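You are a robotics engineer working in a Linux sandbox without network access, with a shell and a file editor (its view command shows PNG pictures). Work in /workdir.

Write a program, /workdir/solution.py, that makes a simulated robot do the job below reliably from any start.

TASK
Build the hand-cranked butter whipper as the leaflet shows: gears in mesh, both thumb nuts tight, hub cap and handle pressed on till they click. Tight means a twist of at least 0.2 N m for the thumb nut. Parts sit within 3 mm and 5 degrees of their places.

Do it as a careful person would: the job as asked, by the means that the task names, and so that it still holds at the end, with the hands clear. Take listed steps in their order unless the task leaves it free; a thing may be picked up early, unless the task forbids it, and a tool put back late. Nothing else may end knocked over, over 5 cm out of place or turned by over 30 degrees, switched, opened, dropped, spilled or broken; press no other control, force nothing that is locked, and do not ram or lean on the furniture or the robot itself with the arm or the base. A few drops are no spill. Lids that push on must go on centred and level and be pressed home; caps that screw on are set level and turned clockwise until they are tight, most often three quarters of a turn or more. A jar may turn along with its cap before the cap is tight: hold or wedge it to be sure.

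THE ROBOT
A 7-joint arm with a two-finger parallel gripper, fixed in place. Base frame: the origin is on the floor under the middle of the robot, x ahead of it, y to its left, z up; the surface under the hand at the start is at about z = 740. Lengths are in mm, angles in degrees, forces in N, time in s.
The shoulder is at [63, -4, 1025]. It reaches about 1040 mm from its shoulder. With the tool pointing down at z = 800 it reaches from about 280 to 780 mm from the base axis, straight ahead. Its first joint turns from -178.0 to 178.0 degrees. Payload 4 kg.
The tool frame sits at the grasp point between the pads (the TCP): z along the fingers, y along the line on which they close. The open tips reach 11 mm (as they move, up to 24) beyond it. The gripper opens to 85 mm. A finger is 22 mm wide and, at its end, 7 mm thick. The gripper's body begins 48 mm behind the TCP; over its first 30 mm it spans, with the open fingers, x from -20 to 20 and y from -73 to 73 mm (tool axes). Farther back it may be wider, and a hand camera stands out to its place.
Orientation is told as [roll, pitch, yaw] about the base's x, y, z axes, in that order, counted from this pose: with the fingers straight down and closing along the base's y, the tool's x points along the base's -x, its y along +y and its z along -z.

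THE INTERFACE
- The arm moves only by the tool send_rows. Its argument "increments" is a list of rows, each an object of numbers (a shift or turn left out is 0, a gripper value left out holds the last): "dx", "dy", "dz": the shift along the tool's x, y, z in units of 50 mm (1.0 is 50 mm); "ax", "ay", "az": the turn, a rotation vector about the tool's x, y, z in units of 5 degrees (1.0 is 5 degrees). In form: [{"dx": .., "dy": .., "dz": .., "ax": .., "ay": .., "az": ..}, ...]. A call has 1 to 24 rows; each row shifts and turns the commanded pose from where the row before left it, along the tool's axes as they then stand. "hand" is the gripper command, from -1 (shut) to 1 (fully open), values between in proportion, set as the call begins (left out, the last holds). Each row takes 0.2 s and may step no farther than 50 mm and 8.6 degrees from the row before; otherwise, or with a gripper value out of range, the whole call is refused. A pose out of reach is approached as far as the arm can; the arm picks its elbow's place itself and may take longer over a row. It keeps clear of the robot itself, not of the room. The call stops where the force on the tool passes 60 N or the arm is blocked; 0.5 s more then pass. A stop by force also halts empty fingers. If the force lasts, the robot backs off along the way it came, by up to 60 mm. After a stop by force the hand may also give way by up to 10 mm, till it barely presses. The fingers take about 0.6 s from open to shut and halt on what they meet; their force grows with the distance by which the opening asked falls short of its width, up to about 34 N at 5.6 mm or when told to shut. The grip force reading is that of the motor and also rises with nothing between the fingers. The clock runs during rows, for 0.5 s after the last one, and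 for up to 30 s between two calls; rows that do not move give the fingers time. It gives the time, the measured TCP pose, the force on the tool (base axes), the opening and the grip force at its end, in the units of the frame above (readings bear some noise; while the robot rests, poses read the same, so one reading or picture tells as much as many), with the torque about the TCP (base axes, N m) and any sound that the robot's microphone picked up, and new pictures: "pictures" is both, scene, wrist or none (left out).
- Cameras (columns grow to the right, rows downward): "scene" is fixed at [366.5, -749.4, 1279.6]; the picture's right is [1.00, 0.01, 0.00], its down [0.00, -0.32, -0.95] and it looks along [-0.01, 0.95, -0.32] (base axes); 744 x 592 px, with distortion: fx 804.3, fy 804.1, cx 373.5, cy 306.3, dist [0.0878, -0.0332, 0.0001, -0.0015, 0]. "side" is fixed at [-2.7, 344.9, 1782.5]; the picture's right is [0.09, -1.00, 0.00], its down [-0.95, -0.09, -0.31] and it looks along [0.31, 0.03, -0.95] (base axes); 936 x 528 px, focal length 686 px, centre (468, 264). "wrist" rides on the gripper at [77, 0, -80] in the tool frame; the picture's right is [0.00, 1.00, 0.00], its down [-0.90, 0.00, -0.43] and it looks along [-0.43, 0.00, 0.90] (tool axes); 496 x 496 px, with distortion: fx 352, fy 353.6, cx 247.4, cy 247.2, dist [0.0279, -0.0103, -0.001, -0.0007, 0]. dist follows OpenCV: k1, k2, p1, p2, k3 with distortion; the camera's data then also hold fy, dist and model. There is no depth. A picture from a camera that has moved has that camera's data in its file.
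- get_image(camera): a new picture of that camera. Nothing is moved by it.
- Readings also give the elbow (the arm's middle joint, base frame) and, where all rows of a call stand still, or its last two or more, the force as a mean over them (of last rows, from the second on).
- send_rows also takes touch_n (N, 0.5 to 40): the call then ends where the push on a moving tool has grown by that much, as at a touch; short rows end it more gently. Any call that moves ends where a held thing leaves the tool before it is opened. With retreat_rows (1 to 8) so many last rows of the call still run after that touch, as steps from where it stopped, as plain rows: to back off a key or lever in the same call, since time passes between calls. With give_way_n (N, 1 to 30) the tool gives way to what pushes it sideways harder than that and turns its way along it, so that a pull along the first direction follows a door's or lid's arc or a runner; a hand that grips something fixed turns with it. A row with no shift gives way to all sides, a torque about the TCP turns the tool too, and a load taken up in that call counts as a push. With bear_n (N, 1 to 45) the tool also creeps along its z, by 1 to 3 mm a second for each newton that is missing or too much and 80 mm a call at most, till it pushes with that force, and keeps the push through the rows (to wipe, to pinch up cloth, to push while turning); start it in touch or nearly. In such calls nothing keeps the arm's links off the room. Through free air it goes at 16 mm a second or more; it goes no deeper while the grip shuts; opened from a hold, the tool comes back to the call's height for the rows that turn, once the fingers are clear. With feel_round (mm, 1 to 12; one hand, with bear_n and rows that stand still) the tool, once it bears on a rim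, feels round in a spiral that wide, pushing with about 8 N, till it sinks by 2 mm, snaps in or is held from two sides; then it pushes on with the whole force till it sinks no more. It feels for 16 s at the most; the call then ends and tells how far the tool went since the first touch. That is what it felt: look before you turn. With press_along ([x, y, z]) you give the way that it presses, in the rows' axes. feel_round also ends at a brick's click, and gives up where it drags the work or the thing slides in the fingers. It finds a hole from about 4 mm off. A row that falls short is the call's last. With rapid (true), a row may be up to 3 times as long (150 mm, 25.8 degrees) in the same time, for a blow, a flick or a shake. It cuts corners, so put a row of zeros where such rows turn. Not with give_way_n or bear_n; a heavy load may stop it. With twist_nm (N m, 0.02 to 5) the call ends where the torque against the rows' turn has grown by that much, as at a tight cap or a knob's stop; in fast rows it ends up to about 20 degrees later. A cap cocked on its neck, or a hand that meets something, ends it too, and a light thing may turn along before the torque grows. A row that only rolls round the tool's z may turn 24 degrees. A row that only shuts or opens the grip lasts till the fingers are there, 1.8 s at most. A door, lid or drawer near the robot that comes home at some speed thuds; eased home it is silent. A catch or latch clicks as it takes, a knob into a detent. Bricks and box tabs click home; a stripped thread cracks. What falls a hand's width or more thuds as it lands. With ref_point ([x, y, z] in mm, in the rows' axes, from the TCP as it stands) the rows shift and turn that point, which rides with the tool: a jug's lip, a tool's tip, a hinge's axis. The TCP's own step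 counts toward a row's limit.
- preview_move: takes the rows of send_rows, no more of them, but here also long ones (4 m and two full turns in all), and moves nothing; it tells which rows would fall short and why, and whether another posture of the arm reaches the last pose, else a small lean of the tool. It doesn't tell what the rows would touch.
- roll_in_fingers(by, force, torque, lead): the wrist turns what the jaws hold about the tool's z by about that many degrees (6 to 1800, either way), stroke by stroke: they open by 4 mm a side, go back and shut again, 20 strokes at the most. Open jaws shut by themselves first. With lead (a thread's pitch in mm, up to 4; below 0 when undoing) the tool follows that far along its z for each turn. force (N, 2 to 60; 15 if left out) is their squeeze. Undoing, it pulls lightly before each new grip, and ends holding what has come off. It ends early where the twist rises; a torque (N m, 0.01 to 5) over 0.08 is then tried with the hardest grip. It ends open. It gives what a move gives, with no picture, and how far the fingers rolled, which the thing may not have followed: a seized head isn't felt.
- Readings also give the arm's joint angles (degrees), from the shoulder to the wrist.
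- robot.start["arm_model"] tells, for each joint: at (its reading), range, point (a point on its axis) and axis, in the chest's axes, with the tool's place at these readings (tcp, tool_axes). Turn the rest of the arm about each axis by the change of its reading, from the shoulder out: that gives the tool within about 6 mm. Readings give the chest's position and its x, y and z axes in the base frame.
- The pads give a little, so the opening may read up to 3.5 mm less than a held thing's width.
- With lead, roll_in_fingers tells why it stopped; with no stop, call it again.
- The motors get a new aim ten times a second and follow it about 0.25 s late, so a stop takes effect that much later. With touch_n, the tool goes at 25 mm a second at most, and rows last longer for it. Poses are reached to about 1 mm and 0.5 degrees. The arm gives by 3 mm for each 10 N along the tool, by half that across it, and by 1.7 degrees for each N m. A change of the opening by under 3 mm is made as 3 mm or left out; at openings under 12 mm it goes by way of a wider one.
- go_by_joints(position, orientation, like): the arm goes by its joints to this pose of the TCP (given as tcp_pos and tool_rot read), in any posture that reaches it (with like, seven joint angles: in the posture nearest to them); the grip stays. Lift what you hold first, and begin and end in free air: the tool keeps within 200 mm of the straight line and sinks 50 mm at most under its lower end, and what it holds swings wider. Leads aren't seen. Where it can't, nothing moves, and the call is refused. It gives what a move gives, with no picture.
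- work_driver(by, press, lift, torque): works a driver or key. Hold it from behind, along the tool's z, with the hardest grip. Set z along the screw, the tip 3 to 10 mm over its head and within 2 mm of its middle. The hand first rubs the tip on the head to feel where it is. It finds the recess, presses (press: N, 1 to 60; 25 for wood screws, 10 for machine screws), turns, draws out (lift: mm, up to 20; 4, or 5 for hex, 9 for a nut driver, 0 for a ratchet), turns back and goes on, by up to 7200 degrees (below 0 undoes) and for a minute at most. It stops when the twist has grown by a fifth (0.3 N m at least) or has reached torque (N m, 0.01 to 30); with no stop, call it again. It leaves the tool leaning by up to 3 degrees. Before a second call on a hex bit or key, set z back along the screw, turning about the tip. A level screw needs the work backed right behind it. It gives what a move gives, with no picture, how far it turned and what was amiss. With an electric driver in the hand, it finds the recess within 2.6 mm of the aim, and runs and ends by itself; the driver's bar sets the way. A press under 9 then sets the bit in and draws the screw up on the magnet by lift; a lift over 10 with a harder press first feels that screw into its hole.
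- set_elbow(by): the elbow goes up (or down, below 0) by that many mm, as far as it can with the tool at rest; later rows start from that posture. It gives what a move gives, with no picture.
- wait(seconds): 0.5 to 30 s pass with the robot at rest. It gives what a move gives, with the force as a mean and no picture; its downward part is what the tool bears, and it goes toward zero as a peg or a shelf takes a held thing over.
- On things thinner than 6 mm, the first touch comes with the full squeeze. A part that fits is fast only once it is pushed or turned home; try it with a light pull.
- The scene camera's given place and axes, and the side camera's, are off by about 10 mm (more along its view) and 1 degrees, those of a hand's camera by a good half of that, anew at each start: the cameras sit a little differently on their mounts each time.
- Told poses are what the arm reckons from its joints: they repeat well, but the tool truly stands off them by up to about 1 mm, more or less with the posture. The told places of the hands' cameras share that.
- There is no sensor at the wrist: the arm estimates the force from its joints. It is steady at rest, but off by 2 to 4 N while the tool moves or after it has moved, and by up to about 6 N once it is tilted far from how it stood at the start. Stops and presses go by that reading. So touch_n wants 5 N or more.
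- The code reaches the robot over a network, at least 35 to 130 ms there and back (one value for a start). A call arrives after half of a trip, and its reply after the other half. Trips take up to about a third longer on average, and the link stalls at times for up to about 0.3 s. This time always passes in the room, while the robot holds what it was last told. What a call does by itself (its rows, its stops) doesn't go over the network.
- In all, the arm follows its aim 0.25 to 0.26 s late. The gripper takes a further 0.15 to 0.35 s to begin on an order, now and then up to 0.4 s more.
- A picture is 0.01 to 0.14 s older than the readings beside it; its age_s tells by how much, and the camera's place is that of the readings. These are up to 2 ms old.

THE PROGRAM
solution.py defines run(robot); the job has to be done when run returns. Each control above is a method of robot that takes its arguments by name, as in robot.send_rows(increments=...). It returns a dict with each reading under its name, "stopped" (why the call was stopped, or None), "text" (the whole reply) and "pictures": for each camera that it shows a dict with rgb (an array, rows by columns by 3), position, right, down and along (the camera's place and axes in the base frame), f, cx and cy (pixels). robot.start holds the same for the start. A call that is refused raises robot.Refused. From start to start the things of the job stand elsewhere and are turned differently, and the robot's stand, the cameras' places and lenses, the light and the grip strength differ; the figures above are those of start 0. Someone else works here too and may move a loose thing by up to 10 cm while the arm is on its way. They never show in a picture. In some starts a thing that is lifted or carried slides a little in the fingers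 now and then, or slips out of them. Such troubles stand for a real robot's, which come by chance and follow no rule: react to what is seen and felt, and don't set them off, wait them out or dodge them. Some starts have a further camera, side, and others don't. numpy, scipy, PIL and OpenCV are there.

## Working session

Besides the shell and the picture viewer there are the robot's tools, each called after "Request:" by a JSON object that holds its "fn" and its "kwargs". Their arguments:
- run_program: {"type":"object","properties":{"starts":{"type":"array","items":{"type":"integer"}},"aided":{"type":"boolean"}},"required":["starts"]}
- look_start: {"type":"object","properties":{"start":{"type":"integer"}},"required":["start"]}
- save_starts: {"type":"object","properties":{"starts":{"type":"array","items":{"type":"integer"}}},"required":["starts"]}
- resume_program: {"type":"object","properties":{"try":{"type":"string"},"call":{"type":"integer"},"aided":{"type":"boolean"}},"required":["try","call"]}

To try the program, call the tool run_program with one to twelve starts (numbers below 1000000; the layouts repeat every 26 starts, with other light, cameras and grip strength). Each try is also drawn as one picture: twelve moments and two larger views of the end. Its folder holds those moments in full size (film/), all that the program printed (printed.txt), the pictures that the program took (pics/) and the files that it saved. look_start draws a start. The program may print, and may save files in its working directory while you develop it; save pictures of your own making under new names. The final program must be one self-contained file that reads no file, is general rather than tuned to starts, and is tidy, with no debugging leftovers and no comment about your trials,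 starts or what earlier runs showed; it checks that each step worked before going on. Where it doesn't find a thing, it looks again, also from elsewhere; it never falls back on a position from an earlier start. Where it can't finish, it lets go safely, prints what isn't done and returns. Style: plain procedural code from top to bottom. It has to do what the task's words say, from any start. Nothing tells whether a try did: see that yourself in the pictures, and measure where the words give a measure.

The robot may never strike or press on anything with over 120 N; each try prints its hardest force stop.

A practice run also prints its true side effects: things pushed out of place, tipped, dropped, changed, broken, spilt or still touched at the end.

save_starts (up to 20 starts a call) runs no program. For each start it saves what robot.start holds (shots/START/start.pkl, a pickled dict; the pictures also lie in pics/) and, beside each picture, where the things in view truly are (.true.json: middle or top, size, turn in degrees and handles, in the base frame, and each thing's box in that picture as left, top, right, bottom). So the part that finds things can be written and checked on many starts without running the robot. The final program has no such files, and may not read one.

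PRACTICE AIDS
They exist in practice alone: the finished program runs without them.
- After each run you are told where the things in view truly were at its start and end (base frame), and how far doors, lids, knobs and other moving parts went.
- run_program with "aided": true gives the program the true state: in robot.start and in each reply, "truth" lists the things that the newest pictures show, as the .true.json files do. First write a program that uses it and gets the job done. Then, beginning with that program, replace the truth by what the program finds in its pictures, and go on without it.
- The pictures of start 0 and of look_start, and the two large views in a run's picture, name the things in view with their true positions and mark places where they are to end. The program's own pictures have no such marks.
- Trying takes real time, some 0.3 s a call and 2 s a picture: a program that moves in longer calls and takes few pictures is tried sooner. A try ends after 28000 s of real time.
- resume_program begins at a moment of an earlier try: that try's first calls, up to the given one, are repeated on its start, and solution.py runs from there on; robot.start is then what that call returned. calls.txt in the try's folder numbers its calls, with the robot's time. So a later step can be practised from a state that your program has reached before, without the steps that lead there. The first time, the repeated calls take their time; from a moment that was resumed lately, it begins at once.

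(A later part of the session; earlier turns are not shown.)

Request:
{"fn": "run_program", "kwargs": {"starts": [219,220,227,229,230,231,232,233], "aided": false}}

```text
start 219: the program ran to its end; ended at 875 s after 356 calls; force stops 0; side effects: none; picture: runs/041_start219/film.png
truly, at the start (base frame, mm): whipper base middle [334.0, 494.0, 807.0], turned -44.0 degrees; whipper bowl middle [54.0, 541.0, 775.0], turned -94.0 degrees; geared lid middle [153.0, 776.0, 772.0], turned 60.0 degrees; bridge bar middle [630.0, 446.0, 755.0], turned 36.0 degrees; wire beater middle [268.0, 646.0, 780.0], turned -68.0 degrees; brass pinion middle [439.0, 248.0, 745.0], turned 75.0 degrees; blue double gear middle [464.0, 537.0, 751.0], turned -59.0 degrees; red crank gear middle [482.0, 373.0, 767.0], turned 99.0 degrees; crank arm middle [179.0, 606.0, 753.0], turned -23.0 degrees; black spacer sleeve middle [258.0, 391.0, 753.0], turned -47.0 degrees; black spacer sleeve middle [270.0, 321.0, 753.0], turned 21.0 degrees; thumb nut middle [307.0, 385.0, 746.0], turned 47.0 degrees; thumb nut middle [574.0, 304.0, 746.0], turned 112.0 degrees; black hub cap middle [399.0, 296.0, 746.0], turned 122.0 degrees; wooden crank handle middle [703.0, 342.0, 753.0], turned 9.0 degrees; copper onion dome middle [576.0, 117.0, 780.0], turned -45.0 degrees
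truly, at the end (base frame, mm): whipper base middle [333.0, 494.0, 807.0], turned -44.0 degrees; whipper bowl middle [333.0, 494.0, 789.0], turned -108.0 degrees; geared lid middle [333.0, 495.0, 844.0], turned -44.0 degrees; bridge bar middle [333.0, 494.0, 859.0], turned -44.0 degrees; wire beater middle [331.0, 498.0, 800.0], turned -59.0 degrees; brass pinion middle [333.0, 494.0, 835.0], turned 3.0 degrees; blue double gear middle [361.0, 517.0, 842.0], turned -59.0 degrees; red crank gear middle [350.0, 478.0, 870.0], turned 137.0 degrees; crank arm middle [369.0, 461.0, 890.0], turned -42.0 degrees; black spacer sleeve middle [382.0, 447.0, 843.0], turned 14.0 degrees; black spacer sleeve middle [284.0, 542.0, 843.0], turned 5.0 degrees; thumb nut middle [382.0, 447.0, 868.0], turned -15.0 degrees; thumb nut middle [284.0, 541.0, 868.0], turned 110.0 degrees; black hub cap middle [351.0, 477.0, 896.0], turned 137.0 degrees; wooden crank handle middle [389.0, 443.0, 903.0], turned -28.0 degrees; whipper leaflet middle [508.0, 711.0, 873.0], turned -45.0 degrees
beater: it is no longer where it was
handle: it is no longer where it was
calls 356 pics 108 real 1796 clock 875.1

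start 220: the program ran to its end; ended at 869 s after 373 calls; force stops 0; side effects: none; picture: runs/041_start220/film.png
truly, at the start (base frame, mm): whipper base middle [500.0, 375.0, 807.0], turned -90.0 degrees; whipper bowl middle [358.0, 608.0, 775.0], turned -101.0 degrees; geared lid middle [541.0, 701.0, 772.0], turned 135.0 degrees; bridge bar middle [532.0, 143.0, 755.0], turned -5.0 degrees; wire beater middle [541.0, 534.0, 780.0], turned 105.0 degrees; brass pinion middle [583.0, 43.0, 745.0], turned 156.0 degrees; blue double gear middle [405.0, 511.0, 751.0], turned -180.0 degrees; red crank gear middle [612.0, 216.0, 767.0], turned 179.0 degrees; crank arm middle [369.0, 242.0, 753.0], turned -78.0 degrees; black spacer sleeve middle [370.0, 387.0, 753.0], turned 36.0 degrees; black spacer sleeve middle [622.0, 308.0, 753.0], turned -50.0 degrees; thumb nut middle [370.0, 152.0, 746.0], turned -17.0 degrees; thumb nut middle [732.0, 111.0, 746.0], turned -157.0 degrees; black hub cap middle [401.0, 102.0, 746.0], turned 68.0 degrees; wooden crank handle middle [370.0, 16.0, 753.0], turned 178.0 degrees; copper onion dome middle [390.0, -75.0, 780.0], turned -90.0 degrees
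truly, at the end (base frame, mm): whipper base middle [500.0, 375.0, 807.0], turned -90.0 degrees; whipper bowl middle [499.0, 375.0, 789.0], turned -101.0 degrees; geared lid middle [499.0, 375.0, 844.0], turned 90.0 degrees; bridge bar middle [500.0, 375.0, 859.0], turned 90.0 degrees; wire beater middle [499.0, 371.0, 800.0], turned 90.0 degrees; brass pinion middle [499.0, 376.0, 835.0], turned -90.0 degrees; blue double gear middle [463.0, 380.0, 842.0], turned 148.0 degrees; red crank gear middle [500.0, 399.0, 870.0], turned 149.0 degrees; crank arm middle [500.0, 423.0, 891.0], turned 89.0 degrees; black spacer sleeve middle [500.0, 443.0, 843.0], turned 67.0 degrees; black spacer sleeve middle [500.0, 307.0, 843.0], turned -34.0 degrees; thumb nut middle [500.0, 307.0, 868.0], turned -47.0 degrees; thumb nut middle [499.0, 443.0, 868.0], turned -96.0 degrees; black hub cap middle [500.0, 400.0, 896.0], turned 113.0 degrees; wooden crank handle middle [501.0, 451.0, 904.0], turned 156.0 degrees; whipper leaflet middle [779.0, 379.0, 873.0], turned -89.0 degrees
calls 373 pics 101 real 1843 clock 868.7

start 227: the program ran to its end; ended at 812 s after 341 calls; force stops 0; side effects: none; picture: runs/041_start227/film.png
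truly, at the start (base frame, mm): whipper base middle [293.0, 472.0, 807.0], turned -48.0 degrees; whipper bowl middle [53.0, 511.0, 775.0], turned -131.0 degrees; geared lid middle [46.0, 690.0, 771.0], turned -132.0 degrees; bridge bar middle [538.0, 267.0, 755.0], turned 39.0 degrees; wire beater middle [161.0, 611.0, 780.0], turned 17.0 degrees; brass pinion middle [374.0, 172.0, 745.0], turned 32.0 degrees; blue double gear middle [424.0, 307.0, 751.0], turned -35.0 degrees; red crank gear middle [608.0, 226.0, 767.0], turned 41.0 degrees; crank arm middle [220.0, 335.0, 753.0], turned -77.0 degrees; black spacer sleeve middle [489.0, 355.0, 753.0], turned 40.0 degrees; black spacer sleeve middle [307.0, 335.0, 753.0], turned 48.0 degrees; thumb nut middle [381.0, 366.0, 746.0], turned 65.0 degrees; thumb nut middle [541.0, 373.0, 746.0], turned -155.0 degrees; black hub cap middle [480.0, 406.0, 746.0], turned 140.0 degrees; wooden crank handle middle [410.0, 535.0, 753.0], turned 24.0 degrees
truly, at the end (base frame, mm): whipper base middle [293.0, 472.0, 807.0], turned -47.0 degrees; whipper bowl middle [293.0, 473.0, 789.0], turned -145.0 degrees; geared lid middle [294.0, 472.0, 844.0], turned -47.0 degrees; bridge bar middle [293.0, 472.0, 859.0], turned -48.0 degrees; wire beater middle [289.0, 474.0, 800.0], turned -15.0 degrees; brass pinion middle [293.0, 473.0, 835.0], turned 163.0 degrees; blue double gear middle [323.0, 493.0, 842.0], turned -22.0 degrees; red crank gear middle [310.0, 455.0, 870.0], turned 75.0 degrees; crank arm middle [327.0, 437.0, 891.0], turned -45.0 degrees; black spacer sleeve middle [247.0, 522.0, 843.0], turned 101.0 degrees; black spacer sleeve middle [338.0, 422.0, 843.0], turned 151.0 degrees; thumb nut middle [339.0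, 422.0, 868.0], turned 37.0 degrees; thumb nut middle [247.0, 522.0, 868.0], turned -151.0 degrees; black hub cap middle [311.0, 454.0, 896.0], turned 155.0 degrees; wooden crank handle middle [347.0, 418.0, 903.0], turned -60.0 degrees; whipper leaflet middle [431.0, 716.0, 873.0], turned -43.0 degrees
calls 341 pics 97 real 1812 clock 812.2

start 229: the program ran to its end; ended at 782 s after 326 calls; force stops 0; side effects: none; picture: runs/041_start229/film.png
truly, at the start (base frame, mm): whipper base middle [600.0, 275.0, 807.0], turned -90.0 degrees; whipper bowl middle [469.0, 377.0, 775.0], turned -9.0 degrees; geared lid middle [564.0, 580.0, 772.0], turned -2.0 degrees; bridge bar middle [630.0, -40.0, 755.0], turned -11.0 degrees; wire beater middle [709.0, 409.0, 780.0], turned -180.0 degrees; brass pinion middle [615.0, 138.0, 745.0], turned 154.0 degrees; blue double gear middle [448.0, 156.0, 751.0], turned 70.0 degrees; red crank gear middle [718.0, 203.0, 767.0], turned 31.0 degrees; crank arm middle [495.0, 246.0, 753.0], turned -124.0 degrees; black spacer sleeve middle [741.0, 52.0, 753.0], turned 171.0 degrees; black spacer sleeve middle [607.0, 76.0, 753.0], turned -139.0 degrees; thumb nut middle [625.0, -136.0, 746.0], turned 114.0 degrees; thumb nut middle [509.0, -13.0, 746.0], turned 77.0 degrees; black hub cap middle [427.0, 274.0, 746.0], turned -46.0 degrees; wooden crank handle middle [641.0, 427.0, 753.0], turned -67.0 degrees
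truly, at the end (base frame, mm): whipper base middle [600.0, 275.0, 807.0], turned -90.0 degrees; whipper bowl middle [600.0, 275.0, 789.0], turned -10.0 degrees; geared lid middle [599.0, 275.0, 844.0], turned -90.0 degrees; bridge bar middle [599.0, 275.0, 859.0], turned -90.0 degrees; wire beater middle [603.0, 273.0, 800.0], turned 150.0 degrees; brass pinion middle [599.0, 276.0, 835.0], turned -143.0 degrees; blue double gear middle [635.0, 270.0, 842.0], turned 49.0 degrees; red crank gear middle [599.0, 251.0, 870.0], turned 25.0 degrees; crank arm middle [599.0, 227.0, 891.0], turned -92.0 degrees; black spacer sleeve middle [600.0, 207.0, 843.0], turned -84.0 degrees; black spacer sleeve middle [600.0, 343.0, 843.0], turned -110.0 degrees; thumb nut middle [600.0, 207.0, 868.0], turned 131.0 degrees; thumb nut middle [599.0, 343.0, 868.0], turned 75.0 degrees; black hub cap middle [599.0, 250.0, 896.0], turned -45.0 degrees; wooden crank handle middle [598.0, 199.0, 904.0], turned -90.0 degrees; whipper leaflet middle [877.0, 275.0, 873.0], turned -90.0 degrees
calls 326 pics 94 real 1819 clock 782.2

start 230: the program ran to its end; ended at 900 s after 371 calls; force stops 0; side effects: none; picture: runs/041_start230/film.png
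truly, at the start (base frame, mm): whipper base middle [380.0, 609.0, 807.0], turned -133.0 degrees; whipper bowl middle [91.0, 632.0, 775.0], turned 40.0 degrees; geared lid middle [216.0, 745.0, 772.0], turned -131.0 degrees; bridge bar middle [731.0, 360.0, 755.0], turned 27.0 degrees; wire beater middle [183.0, 559.0, 780.0], turned 33.0 degrees; brass pinion middle [379.0, 405.0, 745.0], turned 172.0 degrees; blue double gear middle [332.0, 350.0, 751.0], turned -4.0 degrees; red crank gear middle [554.0, 431.0, 767.0], turned -123.0 degrees; crank arm middle [538.0, 253.0, 753.0], turned -53.0 degrees; black spacer sleeve middle [288.0, 427.0, 753.0], turned 25.0 degrees; black spacer sleeve middle [644.0, 288.0, 753.0], turned -57.0 degrees; thumb nut middle [416.0, 277.0, 746.0], turned 111.0 degrees; thumb nut middle [541.0, 138.0, 746.0], turned -70.0 degrees; black hub cap middle [330.0, 480.0, 746.0], turned -118.0 degrees; wooden crank handle middle [412.0, 474.0, 753.0], turned -133.0 degrees
truly, at the end (base frame, mm): whipper base middle [380.0, 609.0, 807.0], turned -134.0 degrees; whipper bowl middle [380.0, 609.0, 789.0], turned 10.0 degrees; geared lid middle [380.0, 609.0, 844.0], turned -134.0 degrees; bridge bar middle [380.0, 609.0, 859.0], turned -134.0 degrees; wire beater middle [376.0, 608.0, 800.0], turned 15.0 degrees; brass pinion middle [380.0, 609.0, 835.0], turned -165.0 degrees; blue double gear middle [402.0, 580.0, 842.0], turned 72.0 degrees; red crank gear middle [363.0, 592.0, 870.0], turned -75.0 degrees; crank arm middle [346.0, 575.0, 891.0], turned -134.0 degrees; black spacer sleeve middle [333.0, 561.0, 843.0], turned -5.0 degrees; black spacer sleeve middle [427.0, 658.0, 843.0], turned -27.0 degrees; thumb nut middle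 [333.0, 560.0, 868.0], turned 97.0 degrees; thumb nut middle [427.0, 658.0, 868.0], turned -85.0 degrees; black hub cap middle [362.0, 592.0, 896.0], turned -88.0 degrees; wooden crank handle middle [327.0, 555.0, 904.0], turned 153.0 degrees; whipper leaflet middle [592.0, 707.0, 873.0], turned -41.0 degrees
calls 371 pics 100 real 2009 clock 899.6

start 231: the program ran to its end; ended at 810 s after 349 calls; force stops 0; side effects: none; picture: runs/041_start231/film.png
truly, at the start (base frame, mm): whipper base middle [366.0, 459.0, 807.0], turned 38.0 degrees; whipper bowl middle [158.0, 495.0, 775.0], turned -54.0 degrees; geared lid middle [151.0, 688.0, 772.0], turned 55.0 degrees; bridge bar middle [690.0, 414.0, 755.0], turned 78.0 degrees; wire beater middle [315.0, 634.0, 780.0], turned -51.0 degrees; brass pinion middle [487.0, 175.0, 745.0], turned -117.0 degrees; blue double gear middle [230.0, 382.0, 751.0], turned -159.0 degrees; red crank gear middle [482.0, 350.0, 767.0], turned 3.0 degrees; crank arm middle [417.0, 298.0, 753.0], turned -28.0 degrees; black spacer sleeve middle [527.0, 116.0, 753.0], turned -32.0 degrees; black spacer sleeve middle [564.0, 145.0, 753.0], turned -71.0 degrees; thumb nut middle [713.0, 244.0, 746.0], turned -94.0 degrees; thumb nut middle [631.0, 209.0, 746.0], turned -53.0 degrees; black hub cap middle [576.0, 249.0, 746.0], turned 147.0 degrees; wooden crank handle middle [413.0, 597.0, 753.0], turned -103.0 degrees; lid rest middle [151.0, 688.0, 746.0], turned -35.0 degrees
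truly, at the end (base frame, mm): whipper base middle [366.0, 458.0, 807.0], turned 38.0 degrees; whipper bowl middle [366.0, 459.0, 789.0], turned -84.0 degrees; geared lid middle [366.0, 459.0, 844.0], turned 38.0 degrees; bridge bar middle [366.0, 458.0, 859.0], turned 38.0 degrees; wire beater middle [364.0, 463.0, 800.0], turned -60.0 degrees; brass pinion middle [366.0, 459.0, 835.0], turned -60.0 degrees; blue double gear middle [348.0, 490.0, 842.0], turned -127.0 degrees; red crank gear middle [385.0, 473.0, 870.0], turned 39.0 degrees; crank arm middle [404.0, 488.0, 891.0], turned 40.0 degrees; black spacer sleeve middle [313.0, 416.0, 843.0], turned -2.0 degrees; black spacer sleeve middle [419.0, 500.0, 843.0], turned -27.0 degrees; thumb nut middle [419.0, 500.0, 868.0], turned -88.0 degrees; thumb nut middle [312.0, 416.0, 868.0], turned -38.0 degrees; black hub cap middle [386.0, 473.0, 896.0], turned 177.0 degrees; wooden crank handle middle [425.0, 506.0, 904.0], turned -78.0 degrees; whipper leaflet middle [527.0, 686.0, 873.0], turned -45.0 degrees
nut: it is no longer where it was
calls 349 pics 102 real 1755 clock 809.7

start 232: the program ran to its end; ended at 184 s after 76 calls; force stops 0; side effects: none; picture: runs/041_start232/film.png
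truly, at the start (base frame, mm): whipper base middle [451.0, 526.0, 807.0], turned 7.0 degrees; whipper bowl middle [196.0, 548.0, 775.0], turned 44.0 degrees; geared lid middle [137.0, 687.0, 772.0], turned 55.0 degrees; bridge bar middle [720.0, 336.0, 755.0], turned 30.0 degrees; wire beater middle [290.0, 627.0, 780.0], turned -94.0 degrees; brass pinion middle [245.0, 445.0, 745.0], turned 51.0 degrees; blue double gear middle [574.0, 211.0, 751.0], turned -137.0 degrees; red crank gear middle [619.0, 440.0, 767.0], turned -20.0 degrees; crank arm middle [299.0, 756.0, 753.0], turned 33.0 degrees; black spacer sleeve middle [445.0, 331.0, 753.0], turned 101.0 degrees; black spacer sleeve middle [682.0, 400.0, 753.0], turned -34.0 degrees; thumb nut middle [451.0, 204.0, 746.0], turned -58.0 degrees; thumb nut middle [567.0, 358.0, 746.0], turned 100.0 degrees; black hub cap middle [566.0, 103.0, 746.0], turned 174.0 degrees; wooden crank handle middle [335.0, 420.0, 753.0], turned 45.0 degrees; copper onion dome middle [647.0, 117.0, 780.0], turned -45.0 degrees
truly, at the end (base frame, mm): whipper base middle [451.0, 526.0, 807.0], turned 7.0 degrees; whipper bowl middle [451.0, 526.0, 789.0], turned 9.0 degrees; geared lid middle [137.0, 687.0, 772.0], turned 55.0 degrees; bridge bar middle [720.0, 336.0, 755.0], turned 30.0 degrees; wire beater middle [290.0, 627.0, 780.0], turned -94.0 degrees; brass pinion middle [245.0, 445.0, 745.0], turned 51.0 degrees; blue double gear middle [574.0, 211.0, 751.0], turned -137.0 degrees; red crank gear middle [619.0, 440.0, 767.0], turned -20.0 degrees; crank arm middle [299.0, 756.0, 753.0], turned 33.0 degrees; black spacer sleeve middle [445.0, 331.0, 753.0], turned 101.0 degrees; black spacer sleeve middle [682.0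, 400.0, 753.0], turned -34.0 degrees; thumb nut middle [451.0, 204.0, 746.0], turned -58.0 degrees; thumb nut middle [567.0, 358.0, 746.0], turned 100.0 degrees; black hub cap middle [566.0, 103.0, 746.0], turned 174.0 degrees; wooden crank handle middle [335.0, 420.0, 753.0], turned 45.0 degrees; lid rest middle [137.0, 687.0, 746.0], turned -35.0 degrees
bowl: stopped in row 21: the held thing left the tool; the commanded pose is now the measured one
Stopped (the whipper is nowhere to be seen). Not done: bowl, beater, lid, pinion, blue gear, red gear, sleeve, sleeve, bar, nut, nut, crank, cap, handle
calls 76 pics 68 real 303 clock 183.9

start 233: the program ran to its end; ended at 277 s after 95 calls; force stops 1, the hardest at 60 N; side effects: none; picture: runs/041_start233/film.png
truly, at the start (base frame, mm): whipper base middle [444.0, 567.0, 807.0], turned -40.0 degrees; whipper bowl middle [156.0, 654.0, 775.0], turned -47.0 degrees; geared lid middle [278.0, 831.0, 772.0], turned 46.0 degrees; bridge bar middle [562.0, 464.0, 755.0], turned 45.0 degrees; wire beater middle [315.0, 647.0, 780.0], turned -136.0 degrees; brass pinion middle [302.0, 555.0, 745.0], turned 48.0 degrees; blue double gear middle [261.0, 508.0, 751.0], turned -59.0 degrees; red crank gear middle [690.0, 357.0, 767.0], turned 107.0 degrees; crank arm middle [355.0, 762.0, 753.0], turned 73.0 degrees; black spacer sleeve middle [494.0, 283.0, 753.0], turned -23.0 degrees; black spacer sleeve middle [385.0, 457.0, 753.0], turned -33.0 degrees; thumb nut middle [449.0, 419.0, 746.0], turned 21.0 degrees; thumb nut middle [546.0, 260.0, 746.0], turned -20.0 degrees; black hub cap middle [562.0, 311.0, 746.0], turned 95.0 degrees; wooden crank handle middle [444.0, 334.0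, 753.0], turned -3.0 degrees; copper onion dome middle [647.0, 187.0, 780.0], turned -45.0 degrees
truly, at the end (base frame, mm): whipper base middle [437.0, 563.0, 807.0], turned -34.0 degrees; whipper bowl middle [436.0, 562.0, 789.0], turned -26.0 degrees; geared lid middle [278.0, 831.0, 772.0], turned 46.0 degrees; bridge bar middle [562.0, 464.0, 755.0], turned 45.0 degrees; wire beater middle [382.0, 639.0, 764.0], turned -131.0 degrees; brass pinion middle [302.0, 555.0, 745.0], turned 48.0 degrees; blue double gear middle [261.0, 508.0, 751.0], turned -59.0 degrees; red crank gear middle [690.0, 357.0, 767.0], turned 107.0 degrees; crank arm middle [355.0, 762.0, 753.0], turned 73.0 degrees; black spacer sleeve middle [494.0, 283.0, 753.0], turned -23.0 degrees; black spacer sleeve middle [385.0, 457.0, 753.0], turned -33.0 degrees; thumb nut middle [449.0, 419.0, 746.0], turned 21.0 degrees; thumb nut middle [546.0, 260.0, 746.0], turned -20.0 degrees; black hub cap middle [562.0, 311.0, 746.0], turned 95.0 degrees; wooden crank handle middle [444.0, 334.0, 753.0], turned -3.0 degrees; whipper leaflet middle [604.0, 787.0, 873.0], turned -45.0 degrees
beater: it slipped out of the fingers
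beater: stopped in row 4: the force on the tool passed its limit at 60 N (the readings are from after the stop); the commanded pose is now the measured one
beater: the fingers did not get round it
beater: the fingers did not get round it
beater: the fingers did not get round it
beater: the fingers did not get round it
Stopped (no way with the beater). Not done: beater, lid, pinion, blue gear, red gear, sleeve, sleeve, bar, nut, nut, crank, cap, handle
calls 95 pics 60 real 421 clock 277.1
```

```bash
cd /workdir; cut -c1-200 runs/041_start232/log.txt; echo ======; cut -c1-220 runs/041_start233/log.txt
```

```text
20 calibration 0.45 [-2.6 -1.1 10.4] [-0.2  0.3 -0.1]
20 survey, missing []
20 ==== STEP 0 bowl clock 46.4
20 bowl plan 1.27 [239.  537.4 857. ] lean 0.0 rolls 3.42 -4.53
21   confirm bowl 19 0.69 [ 0.5 -0.2  0.4] 0.0
24   around 20 left -0.1 0.49 [ 0.3  0.2 -0.1] [0.4 0.2 0.3]
26   slid? 0.42 0.43 [-0.3 -0.1 -0.8] [ 0.1  0.  -0. ]
26   grip 21 0.42 [-0.5 -0.  -0.1] [-0.  -0.2  0. ] gap 2.3
27    STOPPED stopped in row 21: the held thing left the tool; the commanded pose is now the measured one
27    heard thud
27 TROUBLE bowl stopped in row 21: the held thing left the tool; the commanded pose is now the measured one
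28   slid? 0.02 0.03 [-4. -0.  0.] [0.  0.2 0. ]
28   grip 22 0.02 [-0.1  0.1 -0. ] [-0.  -0.1  0. ] gap 0.0
32   whipper 23 0.26 [0.3 0.5 0. ] 0.05
47   whipper 38 0.26 [0.1 0.3 0. ] -0.01
62   whipper 53 0.26 [0.3 0.4 0. ] 0.01
======
20 calibration 0.53 [-3.6 -2.  -2.6] [-0.   0.5  0.2]
20 survey, missing []
20 ==== STEP 0 bowl clock 46.2
20 bowl plan 1.81 [112.3 665.2 857.1] lean 0.0 rolls -10.5 30.86
21   confirm bowl 19 0.76 [-0.   0.2  0.3] 0.0
24   around 20 left 0.15 0.63 [ 0.2 -0.1 -0.2] [0.7 1.  0.6]
26   slid? 0.34 0.64 [-1.9  0.2 -0.3] [-0.3 -0.3 -0. ]
26   grip 21 0.64 [-1.9  0.2 -0.3] [-0.3 -0.3 -0. ] gap 3.0
28   grip 22 0.73 [0.  0.1 0. ] [-0.1 -0.1  0. ] gap 3.0
28   whipper 0.55 [-0.  0.] -0.0 free 0.6 [-0.3  0. ] -0.25
28   off [-0.   0.9 30.1] [-0.2 -0.1  0.1]
29   lowered 0 left -0.35 [0.4 1.1] [0.5, -0.8, -0.4]
32   whipper 23 0.51 [0.5 0.  0. ] -0.05
32   seated 0.78 [0.3 0.8 0.7] 0.0
32 ==== STEP 1 beater clock 103.9
32 beater plan 4.47 [311.5 644.4 862.3] lean 8.0 rolls 38.98 4.64
33   confirm beater 24 0.66 [-0.1  0.2 -0. ] -0.25
36   around 25 left -1.06 0.69 [0.1 0.2 0.1] [ 0.3  0.6 -0.4]
38   slid? 0.59 0.59 [ 0.3  0.3 -0.2] [-0.1  0.4  0.1]
38   grip 26 0.59 [ 0.2  0.2 -0. ] [0.1 0.3 0.1] gap 10.4
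39    STOPPED stopped in row 8: the held thing left the tool; the commanded pose is now the measured one
39 TROUBLE beater it slipped out of the fingers
42   whipper 27 0.64 [-0.2  0.2  0. ] -0.05
45 found again beater [350.8 658.4 772.3] from [312.1 644.1 774.1]
45   free spot [204. 626.] 96.27
45   turn over beater 315.65 103.89 -> 0.73 leans 46.49 60.0
45 beater plan 315.65 [403.6 619.6 818.5] lean 46.49 rolls -51.0 70.39
47    STOPPED stopped in row 4: the force on the tool passed its limit at 60 N (the readings are from after the stop); the c
47 TROUBLE beater stopped in row 4: the force on the tool passed its limit at 60 N (the readings are from after the stop); the commanded pose is now the measured one
50   whipper 31 0.66 [ 0.2 -0.1  0. ] 0.03
67 found again beater [350.2 658.7 772.6] from [350.8 658.4 772.3]
67   free spot [204. 626.] 96.27
67   turn over beater 319.71 102.62 -> 2.02 leans 56.07 50.0
67 beater plan 319.71 [406.4 618.7 817. ] lean 56.07 rolls 131.79 -54.15
68   confirm beater 49 0.56 [-0.6  1.8 -1.2] -5.75
71   around 50 left 58.07 0.57 [ 0.  -0.1 -0.1] [ 7.5  6.6 58.4]
71 TROUBLE beater the fingers did not get round it
74   whipper 51 0.62 [-3.  -3.4  0. ] 1.99
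74   free spot [204. 626.] 96.27
74   turn over beater 319.97 101.15 -> 11.48 leans 37.26 55.0
74 beater plan 319.97 [402.9 619.2 820.4] lean 37.26 rolls 123.52 -51.1
75   confirm beater 52 0.59 [0.8 0.8 1.3] -0.52
78   around 53 left 55.18 0.53 [-0.4  0.3 -0. ] [ 5.9  9.4 55.4]
78 TROUBLE beater the fingers did not get round it
81   whipper 54 0.67 [-2.   0.1  0. ] 1.61
81   free spot [204. 626.] 96.27
81   turn over beater 315.87 102.27 -> 2.37 leans 56.11 50.0
81 beater plan 315.87 [403.  616.5 817.4] lean 56.11 rolls 74.95 -54.15
83   confirm beater 55 0.53 [-0.7  1.5 -1.7] -4.85
86   around 56 left 55.59 0.54 [ 0.2 -0.1  0.1] [ 7.2  8.9 55.8]
86 TROUBLE beater the fingers did not get round it
89   whipper 57 0.64 [-1.1 -1.1  0. ] 0.45
89   free spot [204. 626.] 96.27
89   turn over beater 317.31 101.4 -> 11.4 leans 35.01 55.0
89 beater plan 317.31 [401.5 619.8 820.2] lean 35.01 rolls 101.7 -51.1
90   confirm beater 58 0.54 [ 0.  -0.6 -0.4] 2.25
93   around 59 left 43.88 0.55 [ 0.3  0.  -0.1] [ 5.1  6.7 44.1]
93 TROUBLE beater the fingers did not get round it
```

View /workdir/runs/041_start232/film.png

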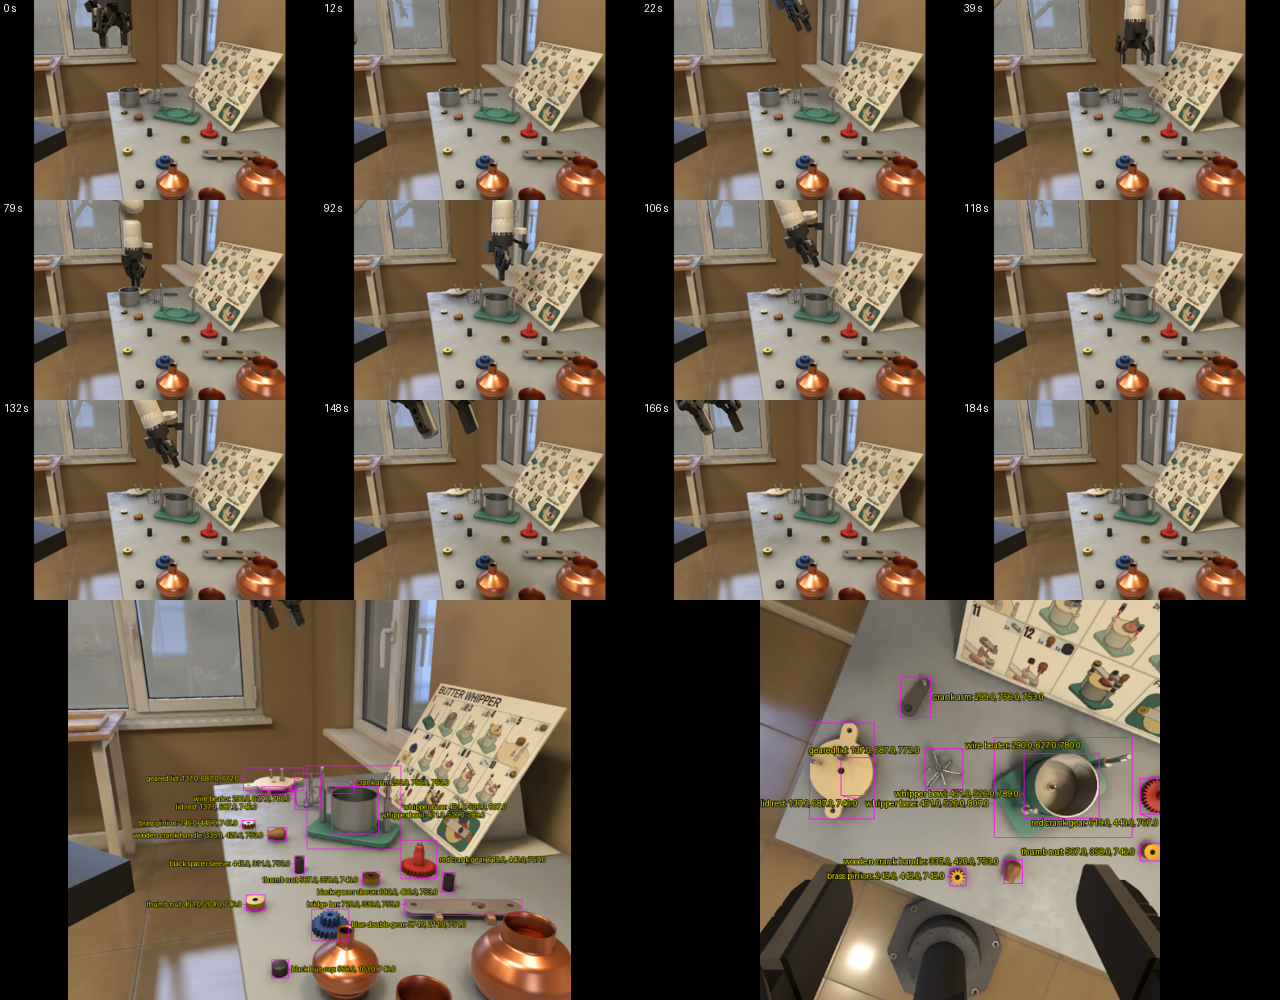

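View /workdir/runs/041_start233/film.png

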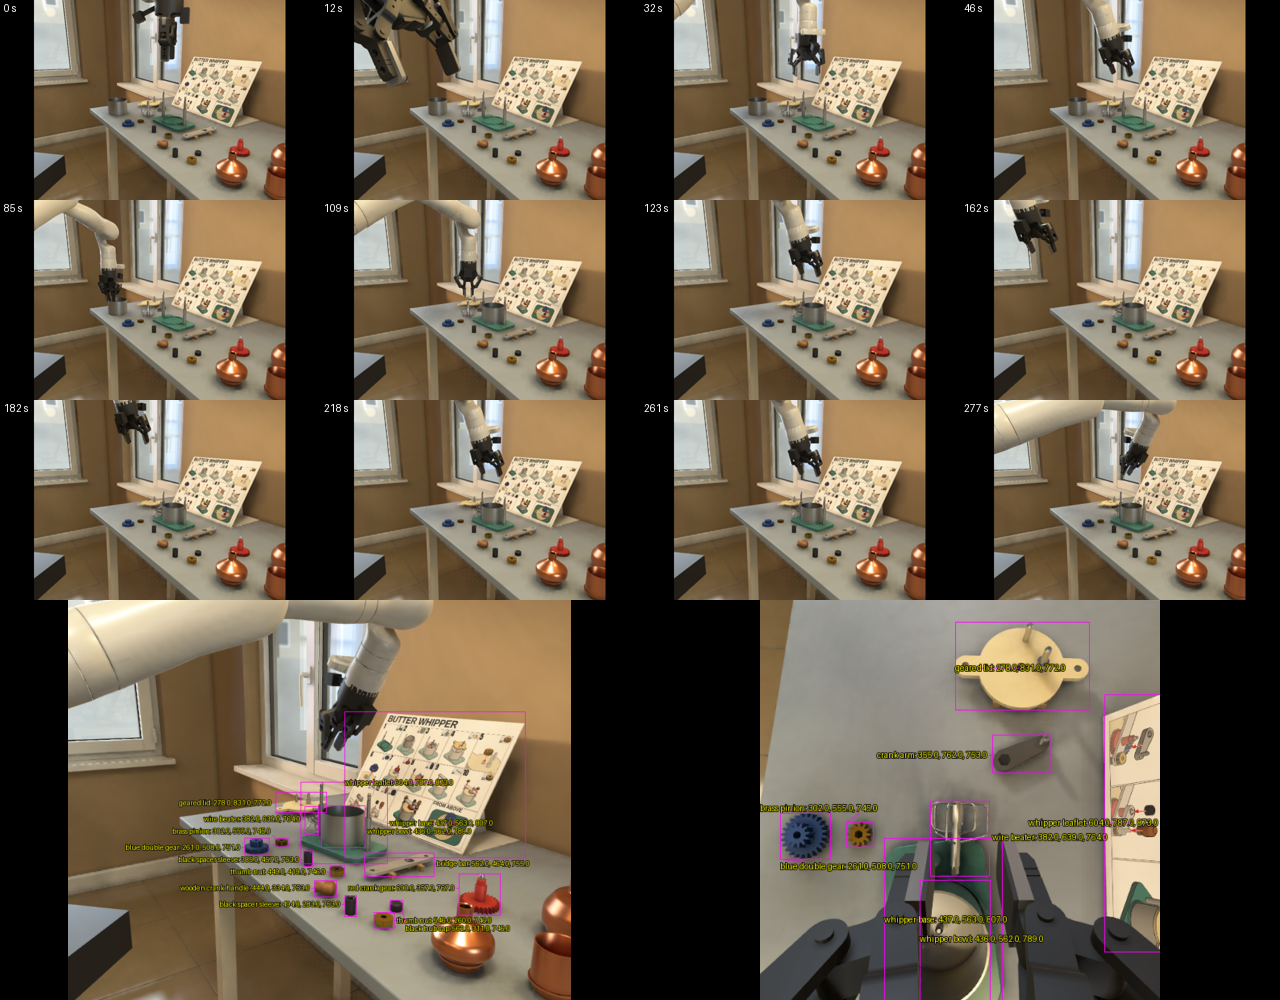

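```bash
cd /workdir && echo "plan costs > 90:"; grep -h -E " plan [0-9]" runs/03[1258]_*/log.txt runs/041_*/log.txt | grep -v stroke | awk '{for(i=1;i<=NF;i++) if($i=="plan" && $(i+1)>90) print}' | cut -c1-120; echo "low seated:"; grep -E "seated 0\.[0-3]" runs/03[25]_*/log.txt runs/041_*/log.txt | cut -c1-120; echo "bowl gaps"; for r in runs/03[125]_* runs/041_*; do grep -m1 " grip " $r/log.txt | awk '{printf "%s ",$NF}'; done; echo; echo "whipper shares (inspect) min:"; grep -h -E "whipper [0-9]+ 0" runs/03[25]_*/log.txt runs/041_*/log.txt | awk '{print $4}' | sort -n | head -12 | tr '\n' ' '; echo; cat dev/x_drop.py; cat tmp/d1.py; grep -h "nut down\|TROUBLE" runs/041_start{219,220,227,229,230,231}/log.txt | cut -c1-100
```

```text
plan costs > 90:
133 sleeve plan 1812.0 [880.5 210.5 809.9] lean 55.0 rolls 90.19 58.43
45 beater plan 315.65 [403.6 619.6 818.5] lean 46.49 rolls -51.0 70.39
67 beater plan 319.71 [406.4 618.7 817. ] lean 56.07 rolls 131.79 -54.15
74 beater plan 319.97 [402.9 619.2 820.4] lean 37.26 rolls 123.52 -51.1
81 beater plan 315.87 [403.  616.5 817.4] lean 56.11 rolls 74.95 -54.15
89 beater plan 317.31 [401.5 619.8 820.2] lean 35.01 rolls 101.7 -51.1
low seated:
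runs/035_start136/log.txt:356   seated 0.24 [-0.3 -0.1 -0.4] 0.0
runs/041_start231/log.txt:336   seated 0.38 [-0.2  0.6 -0.2] 0.0
runs/041_start231/log.txt:345   seated 0.38 [ 0.1 -0.  -0.7] 0.0
bowl gaps
2.4 2.6 2.4 3.1 2.4 3.1 3.1 2.0 2.8 2.7 3.2 1.9 3.2 2.7 2.3 2.7 3.1 2.7 3.1 3.1 2.8 2.5 3.2 2.9 3.2 1.9 2.4 1.9 2.4 2.9 2.3 3.0 
whipper shares (inspect) min:
0.26 0.26 0.26 0.4 0.4 0.4 0.41 0.41 0.43 0.46 0.47 0.47 


# ================================================================ DEV ONLY: parts are let fall on the way
import os, random, json
def _plan():
    for i, p in enumerate(json.load(open('/workdir/tmp/drop_plans.json'))):
        try: os.mkdir(f'/workdir/tmp/drop_lock/{i}'); return p
        except FileExistsError: pass
PLAN = _plan(); DROPS = {}
STEPS[:] = [s for i, s in enumerate(STEPS) if i <= PLAN['last'] and i not in PLAN.get('skip', [])]
def tighten(nut): pass
_line_up = line_up
def line_up(step, seat, height):
    key = (step.name, step.spot)
    if height == step.rise and step.name in PLAN['parts'] and DROPS.get(key, 0) < PLAN['times']:
        DROPS[key] = DROPS.get(key, 0) + 1
        poses = carrying(raised(seat @ inv(S.held.grip), height)); k = random.randrange(int(PLAN.get('from', 0) * len(poses)) + 1, len(poses) - 1)
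        send(poses[:k]); thing = S.held; p = S.tool @ thing.grip
        send(poses[k:k + 2], thing.gap + 8); thing.lost, S.held = True, None
        T = S.robot.get_image(camera='scene').get('truth') or []
        dbg('DROP', step.name, f'{k}/{len(poses)}', 'from', (inv(S.base.pose) @ p)[:3, 3], 'tilt', tilt_of(p), 'shot', len(DEV.shots), 'truth',
            [(apply(inv(S.base.pose), np.array(t['centre'])).round(), t.get('tilt', 0)) for t in T if NAMES.get(t['name']) == step.name])
        raise Trouble('it slipped out of the fingers')
    return _line_up(step, seat, height)
import sys,pickle,re,numpy as np
exec(open('/workdir/dev/lab.py').read())
INV={v:k for k,v in NAMES.items()}
for r in sys.argv[1:]:
    L=pickle.load(open(r+'/shots.pkl','rb')); log=open(r+'/log.txt').read().split('\n')
    for i,l in enumerate(log):
        m=re.search(r'DROP (.*) (\d+/\d+) from (\[.*?\]) tilt (\S+) shot (\d+)',l)
        if not m: continue
        n,k=m.group(1),int(m.group(5)); base=[p for a,p,b in L[k]['things'] if a=='base'][0]
        known=[p for a,p,b in L[k]['things'] if a==n]
        seen=None
        for s in L[k:k+4]:
            for t in s['truth'] or []:
                if t['name']==INV[n] and (len(known)==1 or min(norm(np.array(t['centre'])[:2]-p[:2,3]) for p in known)>3) and seen is None: seen=(apply(inv(base),np.array(t['centre'])).round(),t.get('tilt',0))
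        nxt=[x for x in log[i+1:i+8] if 'found again' in x]
        print(r[9:],n,m.group(2),m.group(3),'tilt',m.group(4),'->',seen,'OK' if nxt else 'FAIL')
33 TROUBLE beater it is no longer where it was
210   nut down 2 2250 [-0.1 -0.1  0.2]
285   nut down 2 2218 [-0.1  0.1  0.3]
328 TROUBLE handle it is no longer where it was
218   nut down 2 2214 [ 0.3  0.1 -0.3]
306   nut down 2 2250 [-0.  -0.1  0.5]
199   nut down 2 2217 [-0.  -0.3 -0.2]
274   nut down 2 2218 [-0.1  0.1  0.2]
198   nut down 2 2225 [ 0.  -0.2  1. ]
273   nut down 2 2220 [0.  0.1 0.5]
236   nut down 2 2265 [-0.  -0.1  0.9]
311   nut down 2 2220 [ 0.   0.  -0.1]
200   nut down 2 2221 [0.1 0.1 0.1]
201 TROUBLE nut it is no longer where it was
287   nut down 2 2239 [-0.   0.   0.2]
```

```bash
cd /workdir && for r in runs/038_*; do echo $r; grep -E "DROP|Stopped|TROUBLE" $r/log.txt | tail -2 | cut -c1-160; tail -2 $r/printed.txt | cut -c1-150; done; ls runs/041_start232 runs/041_start232/pics | head -30; cat dev/end.py
```

```text
runs/038_start150
247 DROP handle 13/29 from [106.7 -82.3 106.8] tilt 44.69 shot 118 truth [(array([ 96., -64.,  17.]), 0)]
247 TROUBLE handle it slipped out of the fingers
handle: it slipped out of the fingers
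calls 274 pics 129 real 941 clock 667.2
runs/038_start151
138 DROP sleeve 16/20 from [-22.2   1.5 168.4] tilt 0.36 shot 73 truth [(array([222., 141.,  13.]), 0), (array([-46.,   1., 103.]), 0)]
138 TROUBLE sleeve it slipped out of the fingers
Stopped (the sleeve is nowhere to be seen). Not done: sleeve, sleeve, bar
calls 172 pics 105 real 596 clock 409.5
runs/038_start152
148 DROP crank 22/26 from [ 40.9  44.4 171.1] tilt 0.18 shot 72 truth [(array([ 65., 100.,  12.]), 90)]
148 TROUBLE crank it slipped out of the fingers
Stopped (the crank is nowhere to be seen). Not done: crank, cap, handle
calls 182 pics 104 real 704 clock 455.1
runs/038_start153
50 DROP lid 16/22 from [ -4.   47.7 111.2] tilt 0.18 shot 32 truth [(array([-10., 177.,  12.]), 152)]
50 TROUBLE lid it slipped out of the fingers
Stopped (the lid is nowhere to be seen). Not done: lid, pinion, blue gear
calls 84 pics 64 real 354 clock 206.6
runs/038_start154
213 DROP nut 14/20 from [-21.2  44.6 163.9] tilt 0.53 shot 107 truth [(array([-68.,   0., 136.]), 0), (array([ 25.,  29., 119.]), 175)]
213 TROUBLE nut it slipped out of the fingers
Stopped (the nut is nowhere to be seen). Not done: nut
calls 247 pics 139 real 842 clock 618.9
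runs/038_start155
28 DROP bowl 11/27 from [150.3  62.5  94. ] tilt 0.38 shot 22 truth [(array([178.,  40.,  50.]), 23)]
28 TROUBLE bowl it slipped out of the fingers
Stopped (the bowl is nowhere to be seen). Not done: bowl, beater, lid
calls 62 pics 54 real 255 clock 144.7
runs/038_start156
131 DROP blue gear 13/18 from [ 34.6  51.1 130. ] tilt 0.21 shot 66 truth [(array([ 522.,  341., -670.]), 103)]
131 TROUBLE blue gear it slipped out of the fingers
Stopped (the blue gear is nowhere to be seen). Not done: blue gear, red gear
calls 165 pics 98 real 610 clock 392.2
runs/038_start157
38 DROP beater 7/16 from [  8.2 113.2  60.1] tilt 0.4 shot 27 truth [(array([ 31., 188.,  24.]), 114)]
38 TROUBLE beater it slipped out of the fingers
Stopped (the beater is nowhere to be seen). Not done: beater, lid, pinion
calls 72 pics 59 real 298 clock 170.9
runs/041_start232:
calls.txt
film
film.png
log.txt
pics
printed.txt
shots.pkl
solution.py
state_20.pkl
trace.pkl

runs/041_start232/pics:
000_scene.json
000_scene.png
000_side.json
000_side.png
000_wrist.json
000_wrist.png
001_wrist.json
001_wrist.png
002_wrist.json
002_wrist.png
004_wrist.json
004_wrist.png
005_wrist.json
005_wrist.png
006_wrist.json
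006_wrist.png
007_wrist.json
import sys,pickle,glob,re
for r in sys.argv[1:]:
    L=pickle.load(open(r+'/shots.pkl','rb')); T=L[-1]['truth'] or []
    log=open(r+'/log.txt').read()
    print(r[5:], {t['name'].split()[-1]+t['name'][0]:t['tilt'] for t in T if t.get('tilt') and 'leaflet' not in t['name']}, 'snaps',log.count('heard snap'),'pops',log.count('pop'), 'thud',log.count('thud'), re.findall(r'nut down (\d) ([\d]+)\S* \[.*?(\S+)\s*\]',log), 'lowered>0',len(re.findall(r'lowered [1-9]',log)))
```

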